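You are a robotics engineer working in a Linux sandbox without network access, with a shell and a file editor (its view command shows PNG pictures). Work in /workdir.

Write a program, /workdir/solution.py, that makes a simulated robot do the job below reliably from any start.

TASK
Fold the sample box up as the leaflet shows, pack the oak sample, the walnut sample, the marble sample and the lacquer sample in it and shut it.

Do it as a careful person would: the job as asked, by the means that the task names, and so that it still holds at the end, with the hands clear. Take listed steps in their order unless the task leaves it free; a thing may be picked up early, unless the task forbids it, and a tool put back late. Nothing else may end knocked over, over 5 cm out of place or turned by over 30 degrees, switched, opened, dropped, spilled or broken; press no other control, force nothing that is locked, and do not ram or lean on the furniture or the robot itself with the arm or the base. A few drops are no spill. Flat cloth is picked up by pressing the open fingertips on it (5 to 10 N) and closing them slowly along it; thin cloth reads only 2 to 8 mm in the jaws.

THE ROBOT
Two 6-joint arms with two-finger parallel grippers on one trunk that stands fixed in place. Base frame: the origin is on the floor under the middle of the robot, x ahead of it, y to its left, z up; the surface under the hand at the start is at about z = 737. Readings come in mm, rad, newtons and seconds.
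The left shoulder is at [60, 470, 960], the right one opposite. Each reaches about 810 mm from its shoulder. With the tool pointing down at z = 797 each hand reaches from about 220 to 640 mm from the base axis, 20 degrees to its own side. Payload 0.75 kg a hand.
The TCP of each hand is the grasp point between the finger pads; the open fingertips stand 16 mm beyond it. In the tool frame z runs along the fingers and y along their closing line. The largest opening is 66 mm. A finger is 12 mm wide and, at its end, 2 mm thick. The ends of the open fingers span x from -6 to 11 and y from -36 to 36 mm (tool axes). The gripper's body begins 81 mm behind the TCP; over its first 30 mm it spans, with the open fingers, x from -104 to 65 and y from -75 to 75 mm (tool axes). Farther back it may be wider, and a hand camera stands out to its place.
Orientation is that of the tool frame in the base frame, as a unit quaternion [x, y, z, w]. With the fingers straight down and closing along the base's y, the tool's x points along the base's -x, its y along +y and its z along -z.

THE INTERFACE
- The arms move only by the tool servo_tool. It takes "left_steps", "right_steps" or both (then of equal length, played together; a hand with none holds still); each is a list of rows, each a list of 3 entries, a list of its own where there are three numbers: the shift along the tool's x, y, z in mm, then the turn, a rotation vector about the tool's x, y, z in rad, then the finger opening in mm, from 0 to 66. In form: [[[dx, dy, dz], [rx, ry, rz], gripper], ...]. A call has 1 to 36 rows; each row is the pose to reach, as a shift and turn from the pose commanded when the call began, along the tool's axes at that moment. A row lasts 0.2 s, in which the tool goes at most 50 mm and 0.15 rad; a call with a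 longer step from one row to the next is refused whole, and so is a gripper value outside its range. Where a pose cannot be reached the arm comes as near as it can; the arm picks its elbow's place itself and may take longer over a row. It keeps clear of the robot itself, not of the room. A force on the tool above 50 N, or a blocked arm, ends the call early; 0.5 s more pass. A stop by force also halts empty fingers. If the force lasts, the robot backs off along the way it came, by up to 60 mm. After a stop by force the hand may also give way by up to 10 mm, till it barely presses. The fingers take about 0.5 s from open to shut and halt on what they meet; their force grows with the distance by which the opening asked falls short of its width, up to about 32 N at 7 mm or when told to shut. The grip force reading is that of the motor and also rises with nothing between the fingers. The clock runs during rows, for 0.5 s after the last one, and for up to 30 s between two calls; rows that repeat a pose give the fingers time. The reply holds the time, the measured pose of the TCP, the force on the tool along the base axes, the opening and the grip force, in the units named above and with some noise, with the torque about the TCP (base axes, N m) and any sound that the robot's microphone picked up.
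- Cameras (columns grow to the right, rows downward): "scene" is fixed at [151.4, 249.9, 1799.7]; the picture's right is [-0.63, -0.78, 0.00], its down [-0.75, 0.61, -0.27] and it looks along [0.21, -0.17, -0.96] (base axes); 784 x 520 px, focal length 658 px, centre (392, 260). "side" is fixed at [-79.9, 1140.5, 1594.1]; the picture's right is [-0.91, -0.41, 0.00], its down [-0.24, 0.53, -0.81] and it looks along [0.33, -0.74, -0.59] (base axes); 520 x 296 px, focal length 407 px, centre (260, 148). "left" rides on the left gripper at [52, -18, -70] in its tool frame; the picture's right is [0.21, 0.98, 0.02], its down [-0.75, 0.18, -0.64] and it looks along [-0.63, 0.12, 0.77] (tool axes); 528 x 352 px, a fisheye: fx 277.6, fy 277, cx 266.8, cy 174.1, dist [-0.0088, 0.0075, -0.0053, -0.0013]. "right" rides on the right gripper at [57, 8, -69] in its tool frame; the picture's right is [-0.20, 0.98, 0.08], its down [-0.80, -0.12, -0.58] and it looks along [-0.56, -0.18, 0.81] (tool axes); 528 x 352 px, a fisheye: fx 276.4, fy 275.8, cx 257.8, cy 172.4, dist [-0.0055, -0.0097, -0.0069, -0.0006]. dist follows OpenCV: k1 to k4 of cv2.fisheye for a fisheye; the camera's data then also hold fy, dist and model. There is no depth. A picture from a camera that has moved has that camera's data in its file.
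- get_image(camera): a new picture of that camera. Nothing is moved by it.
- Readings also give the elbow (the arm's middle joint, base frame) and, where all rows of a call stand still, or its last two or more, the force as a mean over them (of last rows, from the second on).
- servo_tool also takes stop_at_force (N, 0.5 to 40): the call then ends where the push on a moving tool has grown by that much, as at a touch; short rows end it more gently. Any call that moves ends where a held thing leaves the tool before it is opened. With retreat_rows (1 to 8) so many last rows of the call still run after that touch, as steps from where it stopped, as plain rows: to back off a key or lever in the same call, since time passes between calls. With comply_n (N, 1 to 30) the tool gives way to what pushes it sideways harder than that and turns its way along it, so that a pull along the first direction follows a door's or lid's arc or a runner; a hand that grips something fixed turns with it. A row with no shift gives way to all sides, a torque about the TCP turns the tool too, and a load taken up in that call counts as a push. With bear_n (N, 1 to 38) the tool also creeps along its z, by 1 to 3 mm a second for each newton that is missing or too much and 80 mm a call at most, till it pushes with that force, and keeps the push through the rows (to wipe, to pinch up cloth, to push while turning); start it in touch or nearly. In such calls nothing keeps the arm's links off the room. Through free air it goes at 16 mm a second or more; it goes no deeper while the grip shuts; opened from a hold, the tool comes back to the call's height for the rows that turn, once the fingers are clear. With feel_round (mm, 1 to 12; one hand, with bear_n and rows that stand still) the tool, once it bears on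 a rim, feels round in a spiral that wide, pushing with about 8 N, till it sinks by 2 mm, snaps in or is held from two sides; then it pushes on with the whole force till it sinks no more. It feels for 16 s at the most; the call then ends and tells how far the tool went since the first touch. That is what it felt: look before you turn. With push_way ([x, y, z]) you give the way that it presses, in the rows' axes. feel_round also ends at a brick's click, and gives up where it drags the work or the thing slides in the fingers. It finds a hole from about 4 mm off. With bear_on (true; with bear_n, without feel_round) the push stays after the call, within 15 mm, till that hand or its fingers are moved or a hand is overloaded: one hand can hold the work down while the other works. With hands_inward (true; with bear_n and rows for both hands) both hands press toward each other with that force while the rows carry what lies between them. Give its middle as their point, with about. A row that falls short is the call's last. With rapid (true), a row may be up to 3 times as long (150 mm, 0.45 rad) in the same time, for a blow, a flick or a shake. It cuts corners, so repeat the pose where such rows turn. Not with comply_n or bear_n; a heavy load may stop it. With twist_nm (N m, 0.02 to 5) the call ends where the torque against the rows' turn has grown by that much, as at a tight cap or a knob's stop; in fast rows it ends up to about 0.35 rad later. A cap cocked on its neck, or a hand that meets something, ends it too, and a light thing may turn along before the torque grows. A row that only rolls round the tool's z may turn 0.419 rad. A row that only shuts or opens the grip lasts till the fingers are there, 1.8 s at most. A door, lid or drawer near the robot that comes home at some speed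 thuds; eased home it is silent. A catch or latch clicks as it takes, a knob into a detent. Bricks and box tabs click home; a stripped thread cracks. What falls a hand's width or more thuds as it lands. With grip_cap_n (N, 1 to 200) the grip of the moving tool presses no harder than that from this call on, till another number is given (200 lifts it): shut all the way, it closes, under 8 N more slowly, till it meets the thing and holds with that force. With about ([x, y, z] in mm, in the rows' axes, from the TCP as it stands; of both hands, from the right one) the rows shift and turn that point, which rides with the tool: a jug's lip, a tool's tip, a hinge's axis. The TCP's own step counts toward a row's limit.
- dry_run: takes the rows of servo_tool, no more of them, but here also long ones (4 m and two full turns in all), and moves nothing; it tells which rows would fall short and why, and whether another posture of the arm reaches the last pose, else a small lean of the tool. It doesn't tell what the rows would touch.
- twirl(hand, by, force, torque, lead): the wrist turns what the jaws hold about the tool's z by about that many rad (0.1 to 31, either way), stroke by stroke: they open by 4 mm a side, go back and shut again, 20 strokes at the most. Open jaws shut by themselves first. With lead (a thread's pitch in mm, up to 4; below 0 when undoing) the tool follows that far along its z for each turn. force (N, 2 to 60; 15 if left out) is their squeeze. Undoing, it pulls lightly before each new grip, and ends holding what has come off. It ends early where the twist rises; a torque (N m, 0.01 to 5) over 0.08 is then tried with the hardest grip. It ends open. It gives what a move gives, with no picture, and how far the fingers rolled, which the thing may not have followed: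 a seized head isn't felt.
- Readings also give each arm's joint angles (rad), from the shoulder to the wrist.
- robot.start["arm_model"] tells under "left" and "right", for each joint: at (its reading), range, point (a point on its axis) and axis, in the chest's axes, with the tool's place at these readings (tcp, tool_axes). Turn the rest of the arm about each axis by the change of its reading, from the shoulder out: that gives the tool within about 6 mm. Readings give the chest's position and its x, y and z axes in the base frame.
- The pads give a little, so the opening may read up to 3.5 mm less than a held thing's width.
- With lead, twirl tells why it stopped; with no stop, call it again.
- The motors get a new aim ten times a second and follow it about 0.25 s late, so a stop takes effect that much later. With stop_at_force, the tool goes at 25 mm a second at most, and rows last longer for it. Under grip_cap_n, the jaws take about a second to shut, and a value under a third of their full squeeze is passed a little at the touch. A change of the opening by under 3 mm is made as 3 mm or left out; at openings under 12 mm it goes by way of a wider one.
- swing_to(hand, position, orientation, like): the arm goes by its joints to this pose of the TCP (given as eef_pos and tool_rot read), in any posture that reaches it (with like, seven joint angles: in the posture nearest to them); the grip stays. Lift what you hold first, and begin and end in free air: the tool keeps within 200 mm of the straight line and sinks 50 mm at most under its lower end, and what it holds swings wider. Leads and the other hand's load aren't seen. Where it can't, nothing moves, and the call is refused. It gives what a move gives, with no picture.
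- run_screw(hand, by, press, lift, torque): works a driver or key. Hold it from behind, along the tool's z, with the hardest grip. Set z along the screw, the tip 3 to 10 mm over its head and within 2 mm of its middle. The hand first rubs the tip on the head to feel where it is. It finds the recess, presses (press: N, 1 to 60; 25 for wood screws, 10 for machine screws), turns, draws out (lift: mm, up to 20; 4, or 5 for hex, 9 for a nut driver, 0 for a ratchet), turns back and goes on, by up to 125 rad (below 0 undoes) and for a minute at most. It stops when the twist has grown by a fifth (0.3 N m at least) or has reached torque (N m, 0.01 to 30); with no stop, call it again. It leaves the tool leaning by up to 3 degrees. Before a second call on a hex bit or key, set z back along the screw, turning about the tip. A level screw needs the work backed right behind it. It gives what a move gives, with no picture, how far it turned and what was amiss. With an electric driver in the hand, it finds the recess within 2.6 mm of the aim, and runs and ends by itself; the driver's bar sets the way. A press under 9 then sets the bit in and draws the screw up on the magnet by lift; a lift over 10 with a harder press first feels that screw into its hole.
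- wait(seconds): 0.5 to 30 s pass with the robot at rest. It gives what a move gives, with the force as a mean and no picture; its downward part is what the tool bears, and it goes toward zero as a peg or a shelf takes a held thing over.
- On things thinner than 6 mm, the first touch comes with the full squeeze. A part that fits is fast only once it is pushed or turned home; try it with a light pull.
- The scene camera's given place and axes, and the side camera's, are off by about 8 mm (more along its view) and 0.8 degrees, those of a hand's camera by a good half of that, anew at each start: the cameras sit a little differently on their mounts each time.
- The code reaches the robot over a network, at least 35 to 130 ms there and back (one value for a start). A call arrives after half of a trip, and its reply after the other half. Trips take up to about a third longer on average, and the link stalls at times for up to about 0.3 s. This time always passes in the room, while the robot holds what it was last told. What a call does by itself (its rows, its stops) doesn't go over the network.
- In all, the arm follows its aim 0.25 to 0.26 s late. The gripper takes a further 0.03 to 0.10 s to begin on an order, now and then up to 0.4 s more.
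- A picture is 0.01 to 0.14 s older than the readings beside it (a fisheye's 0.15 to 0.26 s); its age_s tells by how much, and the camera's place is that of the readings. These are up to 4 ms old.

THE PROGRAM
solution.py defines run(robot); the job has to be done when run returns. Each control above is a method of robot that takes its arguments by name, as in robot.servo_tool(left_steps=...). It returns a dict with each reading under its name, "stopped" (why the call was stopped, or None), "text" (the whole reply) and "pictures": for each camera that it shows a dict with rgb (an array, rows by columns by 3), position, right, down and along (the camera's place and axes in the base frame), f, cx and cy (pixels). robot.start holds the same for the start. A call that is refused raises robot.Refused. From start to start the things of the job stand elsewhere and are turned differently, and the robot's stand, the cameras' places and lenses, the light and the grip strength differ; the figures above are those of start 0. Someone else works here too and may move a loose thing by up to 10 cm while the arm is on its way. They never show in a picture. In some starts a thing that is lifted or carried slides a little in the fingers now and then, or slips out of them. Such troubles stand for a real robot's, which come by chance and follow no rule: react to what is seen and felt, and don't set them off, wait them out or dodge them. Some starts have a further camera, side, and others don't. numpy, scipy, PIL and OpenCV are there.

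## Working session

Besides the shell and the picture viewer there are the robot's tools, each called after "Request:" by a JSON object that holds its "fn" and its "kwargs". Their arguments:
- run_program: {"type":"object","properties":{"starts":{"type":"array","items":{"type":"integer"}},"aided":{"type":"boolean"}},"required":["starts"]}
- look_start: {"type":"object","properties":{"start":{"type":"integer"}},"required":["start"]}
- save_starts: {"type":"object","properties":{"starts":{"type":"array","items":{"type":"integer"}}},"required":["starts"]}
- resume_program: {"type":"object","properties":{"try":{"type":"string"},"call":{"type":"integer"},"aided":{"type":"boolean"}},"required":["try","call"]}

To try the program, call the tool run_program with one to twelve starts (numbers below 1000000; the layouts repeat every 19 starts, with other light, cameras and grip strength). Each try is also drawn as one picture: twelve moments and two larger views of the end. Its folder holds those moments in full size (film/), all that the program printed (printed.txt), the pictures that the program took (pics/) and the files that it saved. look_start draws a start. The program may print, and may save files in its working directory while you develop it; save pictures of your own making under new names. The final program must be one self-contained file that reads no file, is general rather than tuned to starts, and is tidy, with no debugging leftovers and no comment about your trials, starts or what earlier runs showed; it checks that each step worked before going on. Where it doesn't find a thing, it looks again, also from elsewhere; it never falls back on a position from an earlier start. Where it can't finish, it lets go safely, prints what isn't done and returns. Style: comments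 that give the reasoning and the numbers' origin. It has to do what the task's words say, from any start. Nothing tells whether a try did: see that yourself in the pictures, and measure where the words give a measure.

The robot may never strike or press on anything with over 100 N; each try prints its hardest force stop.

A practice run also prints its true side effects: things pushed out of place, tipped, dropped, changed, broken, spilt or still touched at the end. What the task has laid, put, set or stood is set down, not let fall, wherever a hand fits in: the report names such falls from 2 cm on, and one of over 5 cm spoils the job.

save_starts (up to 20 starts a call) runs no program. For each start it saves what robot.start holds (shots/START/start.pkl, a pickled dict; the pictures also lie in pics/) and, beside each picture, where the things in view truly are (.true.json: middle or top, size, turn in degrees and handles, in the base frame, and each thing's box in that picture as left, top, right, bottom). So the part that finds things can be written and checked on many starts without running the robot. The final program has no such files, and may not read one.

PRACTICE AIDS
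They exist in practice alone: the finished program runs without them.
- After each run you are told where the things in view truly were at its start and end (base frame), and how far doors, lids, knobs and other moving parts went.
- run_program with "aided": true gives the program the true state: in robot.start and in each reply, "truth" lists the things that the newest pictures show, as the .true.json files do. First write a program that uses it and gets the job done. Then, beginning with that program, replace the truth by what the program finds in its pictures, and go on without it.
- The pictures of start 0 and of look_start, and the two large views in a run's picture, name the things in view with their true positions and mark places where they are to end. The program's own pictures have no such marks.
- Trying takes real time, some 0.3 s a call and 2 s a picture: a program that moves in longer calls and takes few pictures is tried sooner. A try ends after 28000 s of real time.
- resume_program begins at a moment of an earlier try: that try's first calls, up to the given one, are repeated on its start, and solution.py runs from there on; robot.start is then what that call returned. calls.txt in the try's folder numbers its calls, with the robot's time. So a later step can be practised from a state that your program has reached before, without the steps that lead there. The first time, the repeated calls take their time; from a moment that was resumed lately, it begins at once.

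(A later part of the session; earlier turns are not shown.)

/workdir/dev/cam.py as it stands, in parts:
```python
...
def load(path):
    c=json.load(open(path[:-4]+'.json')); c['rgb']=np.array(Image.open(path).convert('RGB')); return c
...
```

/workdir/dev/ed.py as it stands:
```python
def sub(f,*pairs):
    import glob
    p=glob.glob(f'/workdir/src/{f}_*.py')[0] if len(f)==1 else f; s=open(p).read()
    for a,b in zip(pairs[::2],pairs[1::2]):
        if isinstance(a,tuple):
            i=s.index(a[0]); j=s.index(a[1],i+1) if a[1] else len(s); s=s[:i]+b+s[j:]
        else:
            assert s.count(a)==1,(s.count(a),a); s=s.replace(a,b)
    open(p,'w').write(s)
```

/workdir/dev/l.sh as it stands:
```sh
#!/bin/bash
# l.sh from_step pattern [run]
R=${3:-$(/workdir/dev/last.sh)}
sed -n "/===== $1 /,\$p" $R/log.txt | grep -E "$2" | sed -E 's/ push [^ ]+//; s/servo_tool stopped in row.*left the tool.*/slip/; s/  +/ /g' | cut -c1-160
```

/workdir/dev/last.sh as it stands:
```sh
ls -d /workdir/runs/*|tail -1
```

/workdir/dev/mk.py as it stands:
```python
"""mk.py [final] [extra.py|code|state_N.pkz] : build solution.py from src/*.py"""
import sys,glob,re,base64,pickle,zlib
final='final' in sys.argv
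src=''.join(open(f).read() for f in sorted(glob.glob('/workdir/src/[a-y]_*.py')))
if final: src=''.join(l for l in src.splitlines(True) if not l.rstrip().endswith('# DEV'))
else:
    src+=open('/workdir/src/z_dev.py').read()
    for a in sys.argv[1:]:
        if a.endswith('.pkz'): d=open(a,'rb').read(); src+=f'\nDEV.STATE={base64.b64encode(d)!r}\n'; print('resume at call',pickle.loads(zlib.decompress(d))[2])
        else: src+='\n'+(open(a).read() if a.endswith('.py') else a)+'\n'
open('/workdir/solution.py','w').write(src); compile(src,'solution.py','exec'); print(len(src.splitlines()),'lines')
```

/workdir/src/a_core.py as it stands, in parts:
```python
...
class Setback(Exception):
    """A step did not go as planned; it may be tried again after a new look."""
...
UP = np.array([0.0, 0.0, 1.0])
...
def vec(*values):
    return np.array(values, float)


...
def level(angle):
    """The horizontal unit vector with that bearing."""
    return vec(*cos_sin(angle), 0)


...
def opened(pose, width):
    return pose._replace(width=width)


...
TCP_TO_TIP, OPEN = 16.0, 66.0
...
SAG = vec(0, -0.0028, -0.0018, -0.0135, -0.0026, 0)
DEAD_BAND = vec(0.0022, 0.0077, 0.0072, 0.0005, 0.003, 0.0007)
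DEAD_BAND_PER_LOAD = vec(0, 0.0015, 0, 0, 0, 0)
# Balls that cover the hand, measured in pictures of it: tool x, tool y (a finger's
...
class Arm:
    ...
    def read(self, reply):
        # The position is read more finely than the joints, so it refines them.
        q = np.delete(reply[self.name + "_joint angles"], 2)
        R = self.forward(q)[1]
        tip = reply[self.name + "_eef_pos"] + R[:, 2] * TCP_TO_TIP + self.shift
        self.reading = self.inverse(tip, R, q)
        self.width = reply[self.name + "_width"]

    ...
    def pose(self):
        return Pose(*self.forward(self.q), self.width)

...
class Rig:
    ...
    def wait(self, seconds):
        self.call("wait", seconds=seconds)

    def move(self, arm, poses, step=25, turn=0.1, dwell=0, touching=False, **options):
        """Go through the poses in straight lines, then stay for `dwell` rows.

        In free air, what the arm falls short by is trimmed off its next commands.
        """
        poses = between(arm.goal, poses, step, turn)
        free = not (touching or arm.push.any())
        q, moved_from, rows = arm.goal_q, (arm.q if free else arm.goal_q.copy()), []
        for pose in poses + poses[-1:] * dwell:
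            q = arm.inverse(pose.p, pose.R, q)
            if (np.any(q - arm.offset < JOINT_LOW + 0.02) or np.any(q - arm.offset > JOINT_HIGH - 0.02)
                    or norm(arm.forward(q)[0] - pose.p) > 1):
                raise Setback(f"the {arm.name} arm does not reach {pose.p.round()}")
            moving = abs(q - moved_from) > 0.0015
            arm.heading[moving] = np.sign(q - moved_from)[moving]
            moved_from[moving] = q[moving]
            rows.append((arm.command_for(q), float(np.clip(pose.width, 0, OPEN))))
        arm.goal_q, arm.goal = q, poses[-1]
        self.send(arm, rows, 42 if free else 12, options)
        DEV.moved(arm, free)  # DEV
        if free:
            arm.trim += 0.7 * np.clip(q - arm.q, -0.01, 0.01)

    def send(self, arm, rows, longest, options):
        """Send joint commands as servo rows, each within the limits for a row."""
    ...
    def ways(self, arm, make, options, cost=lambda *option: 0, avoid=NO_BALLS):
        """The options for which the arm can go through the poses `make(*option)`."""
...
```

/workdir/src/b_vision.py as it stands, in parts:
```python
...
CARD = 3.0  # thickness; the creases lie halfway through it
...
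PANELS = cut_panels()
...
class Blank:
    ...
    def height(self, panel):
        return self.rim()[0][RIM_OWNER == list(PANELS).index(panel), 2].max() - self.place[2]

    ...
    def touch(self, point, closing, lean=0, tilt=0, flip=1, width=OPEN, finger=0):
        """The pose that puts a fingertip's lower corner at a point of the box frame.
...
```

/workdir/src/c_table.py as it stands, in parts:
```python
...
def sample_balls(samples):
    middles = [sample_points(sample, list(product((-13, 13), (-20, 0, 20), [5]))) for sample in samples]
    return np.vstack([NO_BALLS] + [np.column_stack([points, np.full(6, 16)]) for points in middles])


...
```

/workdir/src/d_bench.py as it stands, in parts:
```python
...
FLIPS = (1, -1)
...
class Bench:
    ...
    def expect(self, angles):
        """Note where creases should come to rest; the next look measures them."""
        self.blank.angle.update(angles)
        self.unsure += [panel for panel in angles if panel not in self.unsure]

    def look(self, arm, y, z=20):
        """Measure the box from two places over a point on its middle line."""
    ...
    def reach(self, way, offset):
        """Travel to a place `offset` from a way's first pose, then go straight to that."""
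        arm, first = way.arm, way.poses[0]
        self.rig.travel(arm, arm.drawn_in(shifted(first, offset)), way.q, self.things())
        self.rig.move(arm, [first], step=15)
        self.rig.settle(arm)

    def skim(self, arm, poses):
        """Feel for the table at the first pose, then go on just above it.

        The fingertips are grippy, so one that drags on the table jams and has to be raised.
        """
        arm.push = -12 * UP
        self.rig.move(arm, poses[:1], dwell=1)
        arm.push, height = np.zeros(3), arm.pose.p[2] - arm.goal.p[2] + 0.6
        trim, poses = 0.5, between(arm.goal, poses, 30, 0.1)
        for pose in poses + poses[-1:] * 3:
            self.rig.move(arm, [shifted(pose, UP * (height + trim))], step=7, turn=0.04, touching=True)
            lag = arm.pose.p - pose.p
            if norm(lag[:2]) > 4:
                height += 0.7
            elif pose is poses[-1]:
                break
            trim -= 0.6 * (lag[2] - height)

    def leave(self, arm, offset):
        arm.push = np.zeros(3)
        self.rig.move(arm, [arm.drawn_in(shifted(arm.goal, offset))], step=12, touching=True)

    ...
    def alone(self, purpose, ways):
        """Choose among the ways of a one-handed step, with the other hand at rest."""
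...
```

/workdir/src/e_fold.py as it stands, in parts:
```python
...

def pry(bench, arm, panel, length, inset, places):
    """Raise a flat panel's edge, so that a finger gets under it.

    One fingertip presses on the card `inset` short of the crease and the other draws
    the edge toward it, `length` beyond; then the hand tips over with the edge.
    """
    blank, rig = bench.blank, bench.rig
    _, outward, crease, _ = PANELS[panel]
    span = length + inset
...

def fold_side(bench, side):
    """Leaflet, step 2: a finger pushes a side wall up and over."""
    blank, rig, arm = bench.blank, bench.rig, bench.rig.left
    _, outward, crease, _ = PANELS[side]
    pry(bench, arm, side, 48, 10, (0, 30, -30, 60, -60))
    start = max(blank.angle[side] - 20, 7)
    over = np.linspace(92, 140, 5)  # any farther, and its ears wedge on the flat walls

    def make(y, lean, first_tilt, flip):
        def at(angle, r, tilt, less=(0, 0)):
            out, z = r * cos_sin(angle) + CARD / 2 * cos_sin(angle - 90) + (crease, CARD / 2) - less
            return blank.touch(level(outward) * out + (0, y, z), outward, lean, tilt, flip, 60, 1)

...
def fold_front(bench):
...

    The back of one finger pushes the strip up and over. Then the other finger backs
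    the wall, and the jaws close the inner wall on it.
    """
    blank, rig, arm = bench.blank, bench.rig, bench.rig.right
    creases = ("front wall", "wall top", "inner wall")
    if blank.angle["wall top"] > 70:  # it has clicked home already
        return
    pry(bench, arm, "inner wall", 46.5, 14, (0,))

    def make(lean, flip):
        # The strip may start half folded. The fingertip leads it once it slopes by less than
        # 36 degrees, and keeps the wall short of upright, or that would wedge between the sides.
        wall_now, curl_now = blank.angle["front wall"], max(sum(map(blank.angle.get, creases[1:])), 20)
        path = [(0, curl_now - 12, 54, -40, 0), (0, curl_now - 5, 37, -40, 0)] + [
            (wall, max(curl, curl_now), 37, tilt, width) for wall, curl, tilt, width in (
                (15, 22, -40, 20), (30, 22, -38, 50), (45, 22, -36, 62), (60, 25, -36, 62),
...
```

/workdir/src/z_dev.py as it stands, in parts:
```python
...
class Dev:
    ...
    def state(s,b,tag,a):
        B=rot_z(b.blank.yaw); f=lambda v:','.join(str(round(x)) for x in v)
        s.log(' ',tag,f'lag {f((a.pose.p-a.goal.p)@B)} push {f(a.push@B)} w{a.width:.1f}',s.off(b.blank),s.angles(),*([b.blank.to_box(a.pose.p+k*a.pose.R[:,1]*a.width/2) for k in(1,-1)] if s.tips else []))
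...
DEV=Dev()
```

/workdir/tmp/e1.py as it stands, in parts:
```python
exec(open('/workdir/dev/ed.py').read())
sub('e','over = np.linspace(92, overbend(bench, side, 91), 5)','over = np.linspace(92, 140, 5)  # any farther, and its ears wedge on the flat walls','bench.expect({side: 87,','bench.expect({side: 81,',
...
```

```bash
cd /workdir && cat > dev/jfit.py <<'E'
import numpy as np,sys
np.set_printoptions(precision=1,suppress=True,linewidth=200)
SAG=np.array([1,-0.0028,-0.0018,-0.0135,-0.0026,1])
for run in sys.argv[1:]:
  d=np.loadtxt(f'/workdir/runs/{run}/joints.txt')
  for s in(1,-1):
    r=d[d[:,1]==s]; g,q,c,h,t=r[:,4:34].reshape(-1,5,6).transpose(1,0,2); l=r[:,37:43]; load=l/SAG
    ok=(r[1:,2:3]==1)&(abs(np.diff(q,axis=0))>0.03); out=[]
    for j in range(6):
        m=np.r_[False,ok[:,j]]; y=(c-q-l)[m,j]*1000; H=h[m,j]; L=load[m,j]
        X=np.c_[H*0+1,H]; k=np.linalg.lstsq(X,y,rcond=None)[0]
        o=f'j{j+1} bias {k[0]:.1f} band {k[1]:.1f} sd {np.std(y-X@k):.1f}'
        if j==1:
            X=np.c_[H*0+1,H,L,H*abs(L)]; k=np.linalg.lstsq(X,y,rcond=None)[0]; o+=f' L{L.mean():.1f} {k} {np.std(y-X@k):.1f}'
        out.append(o)
    print(run,s,' | '.join(out))
E
python3 dev/jfit.py 067_start4 068_start14
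```

```text
067_start4 1 j1 bias 0.9 band 3.4 sd 2.7 | j2 bias 0.3 band 19.1 sd 3.3 L6.7 [-3.4 14.1  0.4  0.7] 2.7 | j3 bias 0.1 band 6.0 sd 4.6 | j4 bias -0.5 band 2.6 sd 3.9 | j5 bias 0.4 band 2.7 sd 3.1 | j6 bias 1.6 band 4.4 sd 5.8
067_start4 -1 j1 bias 0.9 band 2.2 sd 2.0 | j2 bias -0.5 band 21.1 sd 4.5 L8.0 [-2.5 11.1  0.1  1.3] 3.6 | j3 bias 0.9 band 8.6 sd 6.2 | j4 bias -0.8 band 1.8 sd 2.5 | j5 bias -0.5 band 5.2 sd 4.3 | j6 bias 2.4 band 4.5 sd 3.1
068_start14 1 j1 bias -1.0 band 2.8 sd 1.6 | j2 bias 0.4 band 19.8 sd 4.2 L8.5 [-1.9 10.7  0.1  1.1] 3.6 | j3 bias 3.7 band 6.9 sd 6.4 | j4 bias 1.0 band 2.1 sd 2.0 | j5 bias -1.5 band 3.1 sd 4.7 | j6 bias 0.8 band 4.9 sd 3.1
068_start14 -1 j1 bias -0.2 band 3.0 sd 1.5 | j2 bias 1.0 band 20.1 sd 4.1 L8.4 [-2.1  6.5  0.1  1.6] 2.6 | j3 bias 1.4 band 8.1 sd 4.3 | j4 bias -0.5 band 1.2 sd 3.3 | j5 bias -1.0 band 3.2 sd 3.3 | j6 bias 0.8 band 4.6 sd 4.6
```

```bash
cd /workdir && cat > /tmp/p.py <<'E'
exec(open('/workdir/dev/ed.py').read())
sub('a','DEAD_BAND = vec(0.0022, 0.0077, 0.0072, 0.0005, 0.003, 0.0007)','DEAD_BAND = vec(0.0027, 0.0095, 0.0072, 0.0018, 0.0033, 0.004)',
'vec(0, 0.0015, 0, 0, 0, 0)','vec(0, 0.00125, 0, 0, 0, 0)',
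'''        self.send(arm, rows, 42 if free else 12, options)
''','''        before = arm.q
        self.send(arm, rows, 42 if free else 12, options)
''',
'''            arm.trim += 0.7 * np.clip(q - arm.q, -0.01, 0.01)
''','''            # A joint that has stayed stuck beyond its goal tells nothing.
            tells = (abs(arm.q - before) > 0.002) | ((q - arm.q) * arm.heading > 0)
            arm.trim += 0.6 * tells * np.clip(q - arm.q, -0.01, 0.01)
''')
sub('d','trim, poses = 0.5,','trim, poses = -0.6,')
sub('e',('def pry(','def fold_side'),'''def pry(bench, arm, panel, length, places):
    """Raise a flat panel's edge, `length` beyond its crease, so that a finger gets under it.

    One fingertip presses on the card short of the crease and the other draws the edge
    toward it; then the hand tips over with the edge.
    """
    blank, rig = bench.blank, bench.rig
    _, outward, crease, _ = PANELS[panel]
    if blank.height(panel) > 14:
        return

    def at(z, tilt, width, along, lean, flip):
        point = level(outward) * (crease + length + 5 - OPEN) + level(outward + 90) * along
        return blank.touch(point + UP * z, outward, lean, tilt, flip, width, -1)

    def make(*option):
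        return [at(*pose, *option) for pose in ((18, -7, OPEN), (8, -7, OPEN), (2, 12, 60), (2, 27, 59),
                                                (2, 42, 57), (2, 30, 62), (8, 5, OPEN))]

    def outer_tip_z():
        return arm.pose.p[2] + way.option[2] * arm.pose.R[2, 1] * arm.width / 2

    way = bench.alone(f"lift the {panel}", rig.ways(
        arm, make, product(places, (0, 10, -10, 20, -20, 30, -30), FLIPS),
        lambda along, lean, flip: 0.05 * abs(along) + 0.6 * abs(lean), sample_balls(bench.samples.values())))
    bench.reach(way, UP * 60)
    bench.expect({panel: 25})
    # The outer tip feels for the table. The tilt then keeps it just above, while the jaws
    # shut in steps till they stall on the edge. 10 N hold that by friction and do not crush it.
    arm.push = -18 * UP
    rig.move(arm, way.poses[1:2], dwell=1)
    hover, tilt, width = outer_tip_z() + 0.7, -2, OPEN
    for step in (0, 0, 3.1, 3.1, 3.1, 3.1):
        if arm.width < width + 1.8:
            width -= step
            rig.move(arm, [at(CARD, tilt, width, *way.option)], turn=0.04, dwell=2, grip_cap_n=10)
            DEV.state(bench, f"shut {width:.0f} tilt {tilt:.1f} h {outer_tip_z() - hover + 0.7:.1f}", arm)  # DEV
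            tilt -= np.degrees(np.clip(outer_tip_z() - hover, -1.5, 1.5) / OPEN)
    rig.move(arm, [opened(pose, max(arm.width - 7, 50)) for pose in way.poses[2:5]], turn=0.13)
    DEV.state(bench, "tipped", arm)  # DEV
    rig.wait(5)
    arm.push = -5 * UP
    rig.move(arm, way.poses[5:], grip_cap_n=200)
    bench.leave(arm, UP * 45)
    bench.look(arm, level(outward)[1] * crease)
    if blank.height(panel) <= 14:
        raise Setback(f"the {panel} did not come up")


''','pry(bench, arm, side, 48, 10, ','pry(bench, arm, side, 48, ','46.5, 14, (0,))','46.5, (0,))')
E
python3 /tmp/p.py; python3 dev/mk.py "DEV.patience=3"
```

```text
2246 lines
```

Request:
{"fn": "run_program", "kwargs": {"starts": [14], "aided": true}}

```text
start 14: the program ran to its end; ended at 1144 s after 511 calls; force stops 0; side effects: none; picture: runs/069_start14/film.png
truly, at the start (base frame, mm): sample box middle [399.0, 244.0, 738.0], turned 7.0 degrees; oak sample middle [419.0, -22.0, 746.0], turned 65.0 degrees; sample box inside top [399.0, 246.0, 740.0], turned 7.0 degrees; walnut sample middle [294.0, -173.0, 746.0], turned -64.0 degrees; marble sample middle [284.0, -68.0, 746.0], turned 9.0 degrees; lacquer sample middle [429.0, -147.0, 746.0], turned 75.0 degrees; sample box front wall middle [413.0, 134.0, 738.0], turned to -0.0 degrees (shut 90.0, open 0.0); sample box wall top middle [417.0, 107.0, 738.0], turned to -0.0 degrees (shut 90.0, open 0.0); sample box left front ear middle [299.0, 118.0, 738.0], turned to -0.0 degrees (shut 90.0, open 0.0); sample box inner wall middle [420.0, 80.0, 738.0], turned to 0.0 degrees (shut 90.0, open 0.0); sample box left side middle [285.0, 229.0, 738.0], turned to 0.0 degrees (shut 90.0, open 0.0); sample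 box right front ear middle [528.0, 147.0, 738.0], turned to -0.0 degrees (shut 90.0, open 0.0); sample box right side middle [514.0, 259.0, 738.0], turned to 0.0 degrees (shut 90.0, open 0.0); sample box back wall middle [385.0, 354.0, 738.0], turned to -0.0 degrees (shut 90.0, open 0.0); sample box left back ear middle [271.0, 339.0, 738.0], turned to 0.0 degrees (shut 90.0, open 0.0); sample box right back ear middle [500.0, 368.0, 738.0], turned to 0.0 degrees (shut 90.0, open 0.0)
truly, at the end (base frame, mm): sample box middle [392.0, -65.0, 738.0], turned 1.0 degrees; oak sample middle [610.0, -298.0, 746.0], turned 108.0 degrees; sample box inside top [392.0, -64.0, 740.0], turned 1.0 degrees; walnut sample middle [289.0, -289.0, 746.0], turned -52.0 degrees; marble sample middle [490.0, -308.0, 746.0], turned -69.0 degrees; lacquer sample middle [548.0, -228.0, 746.0], turned 116.0 degrees; sample box lid flap middle [386.0, 252.0, 738.0], turned to 0.1 degrees (shut 90.0, open 0.0); sample box inner wall middle [394.0, -181.0, 781.0], turned to 75.6 degrees (shut 90.0, open 0.0); sample box wall top middle [394.0, -197.0, 762.0], turned to 36.2 degrees (shut 90.0, open 0.0); sample box left front ear middle [324.0, -151.0, 769.0], turned to 88.2 degrees (shut 90.0, open 0.0); sample box front wall middle [393.0, -174.0, 749.0], turned to 25.8 degrees (shut 90.0, open 0.0); sample box left lid wing middle [282.0, 152.0, 738.0], turned to 0.1 degrees (shut 90.0, open 0.0); sample box lid middle [388.0, 151.0, 738.0], turned to 0.0 degrees (shut 90.0, open 0.0); sample box right front ear middle [460.0, -149.0, 767.0], turned to 87.1 degrees (shut 90.0, open 0.0); sample box left side middle [294.0, -67.0, 762.0], turned to 75.6 degrees (shut 90.0, open 0.0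); sample box right lid wing middle [494.0, 156.0, 738.0], turned to 0.0 degrees (shut 90.0, open 0.0)
truly, parts that move: sample box front wall turns from 90 (shut) to 0 (open) degrees: -0 at the start, -0.1 to 91.6 on the way, 25.8 at the end; sample box wall top turns from 90 (shut) to 0 (open) degrees: -0 at the start, -0 to 69.9 on the way, 36.2 at the end; sample box left front ear turns from 90 (shut) to 0 (open) degrees: -0 at the start, -0.1 to 147.7 on the way, 88.2 at the end; sample box inner wall turns from 90 (shut) to 0 (open) degrees: 0 at the start, 0 to 131.6 on the way, 75.6 at the end; sample box left side turns from 90 (shut) to 0 (open) degrees: 0 at the start, 0 to 128.6 on the way, 75.6 at the end; sample box right front ear turns from 90 (shut) to 0 (open) degrees: -0 at the start, -7.8 to 145.9 on the way, 87.1 at the end; sample box right side turns from 90 (shut) to 0 (open) degrees: 0 at the start, 0 to 138.2 on the way, 80.6 at the end; sample box back wall turns from 90 (shut) to 0 (open) degrees: -0 at the start, -1.1 to 2.5 on the way, -0 at the end
Could not fold and lock the front wall: the front wall's tabs did not click home.
```

```bash
cd /workdir; dev/l.sh 2 "survey|SETB|!!|look|=====|shut|tipped" | grep -v slip | cut -c1-110; dev/l.sh 18 "lag"
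```

```text
#148 ===== 2 fold the left side t=266
#153 shut 66 tilt -2.0 h 0.3 lag -1,4,-1 w65.5 err 0,-2,-1,0 
#154 shut 66 tilt -1.7 h 0.3 lag -1,3,-1 w65.5 err 0,-2,-1,0 
#155 shut 63 tilt -1.3 h 1.0 lag -1,3,-1 w62.2 err 0,-2,-1,0 
#156 shut 60 tilt -1.6 h 1.0 lag -1,3,-1 w58.8 err 0,-2,-1,0 
#157 shut 57 tilt -1.9 h 0.8 lag -2,3,-1 w58.0 err 0,-1,-1,0 
#158 shut 54 tilt -2.0 h 0.8 lag -3,3,-1 w58.0 err 0,-1,-1,0 
#159 tipped lag 1,3,0 w52.8 err 0,-1,-1,0 LS=52
#166 look 1.00 [402. 63.] -1 err 1,-2,-1,-1 LS=27
#174 look 0.99 [403. 64.] 0 err 1,-1,-1,0 
#188 look 1.00 [405. 65.] -1 err 2,0,-1,0 LS=76
#188 ===== 3 fold the right side t=372
#194 shut 66 tilt -2.0 h -0.2 lag -3,2,0 w64.8 err 2,0,-1,0 
#195 shut 66 tilt -1.2 h 0.4 lag -3,2,0 w66.0 err 2,0,-1,0 
#196 shut 63 tilt -1.0 h 0.6 lag -2,2,-1 w63.8 err 2,0,-1,0 
#197 shut 60 tilt -0.9 h 1.0 lag 0,2,0 w63.5 err 2,0,-1,0 
#198 tipped lag -1,1,2 w56.5 err -1,1,-1,0 RS=19
#205 look 0.98 [405. 64.] -1 err 1,-1,-1,0 
#215 look 1.00 [405. 64.] -1 err 1,-1,-1,0 
#230 look 0.97 [404. 65.] -1 err 0,-1,-1,-1 RS=82 RFE=-1 RBE=-1(est 3)
#230 ===== 4 fold the right back ear t=485
#242 look 0.96 [405. 65.] 0 err 1,-1,-1,0 RS=80 RBE=93
#242 ===== 5 fold the left back ear t=532
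#256 look 0.94 [405. 65.] -1 err 1,-1,-1,-1 LS=72 LBE=94
#256 ===== 6 calibrate the hands again t=578
#280 look 0.97 [391. -40.] -6 err 1,-2,-1,0 
#296 look 0.96 [384. -37.] -2 err 0,-1,-1,0 
#311 survey 3406 3449 err 0,-1,0,0
#311 ===== 7 fold the right front ear t=686
#318 look 0.94 [385. -37.] -2 err 1,-1,0,0 
#332 look 0.97 [386. -38.] -2 err 2,-2,0,0 RS=76 RFE=87
#332 ===== 8 fold the left front ear t=745
#348 look 0.89 [385. -38.] -2 err 1,-2,0,0 LS=72 LFE=88
#348 ===== 9 fold and lock the front wall t=792
#356 shut 66 tilt -2.0 h 1.1 lag -1,-1,-1 w65.8 err 1,-3,0,0 
#357 shut 66 tilt -2.3 h 0.4 lag -1,-1,-1 w65.8 err 1,-3,0,0 
#358 shut 63 tilt -2.1 h 1.0 lag -1,-1,-1 w62.5 err 1,-2,0,0 
#359 shut 60 tilt -2.3 h 0.6 lag -1,-1,-1 w59.0 err 1,-2,0,0 
#360 shut 57 tilt -2.2 h 0.8 lag -1,-2,-1 w58.2 err 1,-2,0,0 
#361 shut 54 tilt -2.3 h 0.9 lag -1,-4,-1 w58.0 err 1,-2,0,0 
#362 tipped lag -1,0,-1 w54.0 err 1,-2,0,0 WT=24 IW=29
#369 look 0.86 [385. -36.] -2 err 1,-2,0,0 WT=8 IW=12(est 19)
#377 look 0.81 [385. -35.] -2 err 0,-1,0,0 
#399 look 0.83 [390. -36.] -1 err 1,-1,0,0 FW=52(est 46) WT=14(est 36) IW=74(est 55) RS=83(est 77) LS=77 RFE=8
#399 SETBACK the front wall's tabs did not click home
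#404 look 0.89 [389. -36.] -1 err 0,-1,0,0 FW=52(est 47) WT=14(est 37) IW=74(est 55)
#412 look 0.82 [390. -37.] -1 err 1,-2,0,0 FW=52(est 48) WT=14(est 36) IW=74(est 55)
#434 look 0.94 [392. -55.] -2 err 1,-1,0,-1 FW=52(est 48) WT=34(est 42) IW=75(est 69) RS=83 LS=78 RFE=87 LFE=8
#434 SETBACK the front wall's tabs did not click home
#439 look 0.92 [392. -54.] -2 err 1,0,0,-1 WT=34(est 40) IW=75(est 69)
#458 look 0.97 [389. -51.] 1 err 1,-1,0,0 WT=34(est 40) IW=74(est 69)
#472 look 0.94 [395. -48.] -1 err 0,-1,0,0 WT=34(est 40) IW=74(est 69)
#488 look 0.98 [392. -43.] 1 err 0,0,0,-1 WT=34(est 40) IW=74(est 69)
#496 look 0.83 [393. -44.] 1 err 1,-1,0,0 WT=34(est 40) IW=74(est 69)
#510 look 0.95 [392. -67.] 1 err 0,-2,0,0 WT=36(est 30) IW=76(est 82) RFE=87 LFE=88
#510 SETBACK the front wall's tabs did not click home
```

```bash
cd /workdir && grep -E " over |held fold the (l|r)[a-z]* side" runs/069_start14/log.txt | head -4 | cut -c1-150; dev/l.sh 9 "up lag|curl|pinch|rock|held|slip" | cut -c1-150
```

```text
#166 held fold the left side (25, -20, 0, -1) 28 ((-40, 2), 0, 40, 1, 66.0) 35 28 False
#181   over lag -5,0,1 push 10,0,-5 w62.2 err 1,-2,-1,0 LS=128
#205 held fold the right side (25, 30, -8, 1) 25 ((-40, 2), 0, 28, 1, 66.0) 37 25 False
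#223   over lag 1,0,2 push -6,0,-7 w61.5 err 1,-2,-1,-1 RS=137 RFE=-4 RBE=-4
#369 held fold the front wall (0, -1) 34 ((40, 2), 0, 15, -1, 66.0) 11 21 False
#382 up lag 1,0,1 w62.5 err -1,-3,0,-1 FW=85 WT=19 IW=24
#383 curl lag 1,7,12 w49.2 err -1,-3,0,-1 IW=68 LS=77 RFE=94 LFE=100
#387 pinch lag 3,10,24 w15.8 err -3,-6,0,-1 FW=90 WT=9 IW=122 RS=84 LS=85 RFE=90 LFE=90
#388 rock 8 lag 0,0,1 w15.5 err -3,-6,0,-1 WT=19
#389 rock 12 lag 0,0,1 w15.5 err -3,-6,0,-1 WT=23
#390 rock 16 lag 0,0,1 w14.8 err -3,-6,0,-1 IW=126
#391 rock 20 lag -1,0,2 w14.5 err -3,-6,0,-1 WT=26 RS=87 LS=87
#392 rock 24 lag -1,0,2 w14.5 err -3,-6,0,-1 WT=31
#393 rock 28 lag -1,1,2 w14.5 err -3,-6,0,-1 WT=35
#404 held fold the front wall (0, -1) 35 ((40, 2), 0, 15, -1, 66.0) 13 23 False
#417 up lag 1,-1,0 w62.0 err 1,-2,0,0 FW=80 IW=79 LFE=95
#418 curl lag 1,5,8 w51.8 err 1,-2,0,0 WT=8 IW=91 LS=79
#422 pinch lag 1,1,1 w13.8 err 0,2,0,0 tilt1 FW=91 WT=38 IW=129 RS=89 LS=89 RFE=90 LFE=90
#423 rock 8 lag 0,2,-1 w12.2 err 0,2,0,0 WT=48 IW=125
#424 rock 12 lag 0,2,-1 w11.2 err 0,2,0,0 WT=56 IW=123
#425 rock 16 lag 0,3,-1 w12.8 err 0,2,0,0 WT=60 IW=120
#426 rock 20 lag 0,4,-2 w15.0 err 0,2,0,0 WT=66 IW=114
#427 rock 24 lag -1,6,-1 w16.8 err 0,2,0,0 tilt1 
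#428 rock 28 lag 0,7,0 w18.5 err 0,2,0,0 tilt1 WT=70 IW=110
#488 held fold the front wall (0, -1) 36 ((40, 2), 0, 15, -1, 66.0) 14 24 False
#499 up lag 2,-3,0 w61.5 err 1,-1,0,0 FW=13 WT=61 IW=120 LFE=88
#500 curl lag -1,-3,-4 w47.0 err 1,-1,0,0 FW=18 WT=54 LS=76
#504 pinch lag -2,-3,-6 w0.0 err 1,4,0,0 FW=25 WT=48 IW=114 RS=81 RFE=93 LFE=93
```

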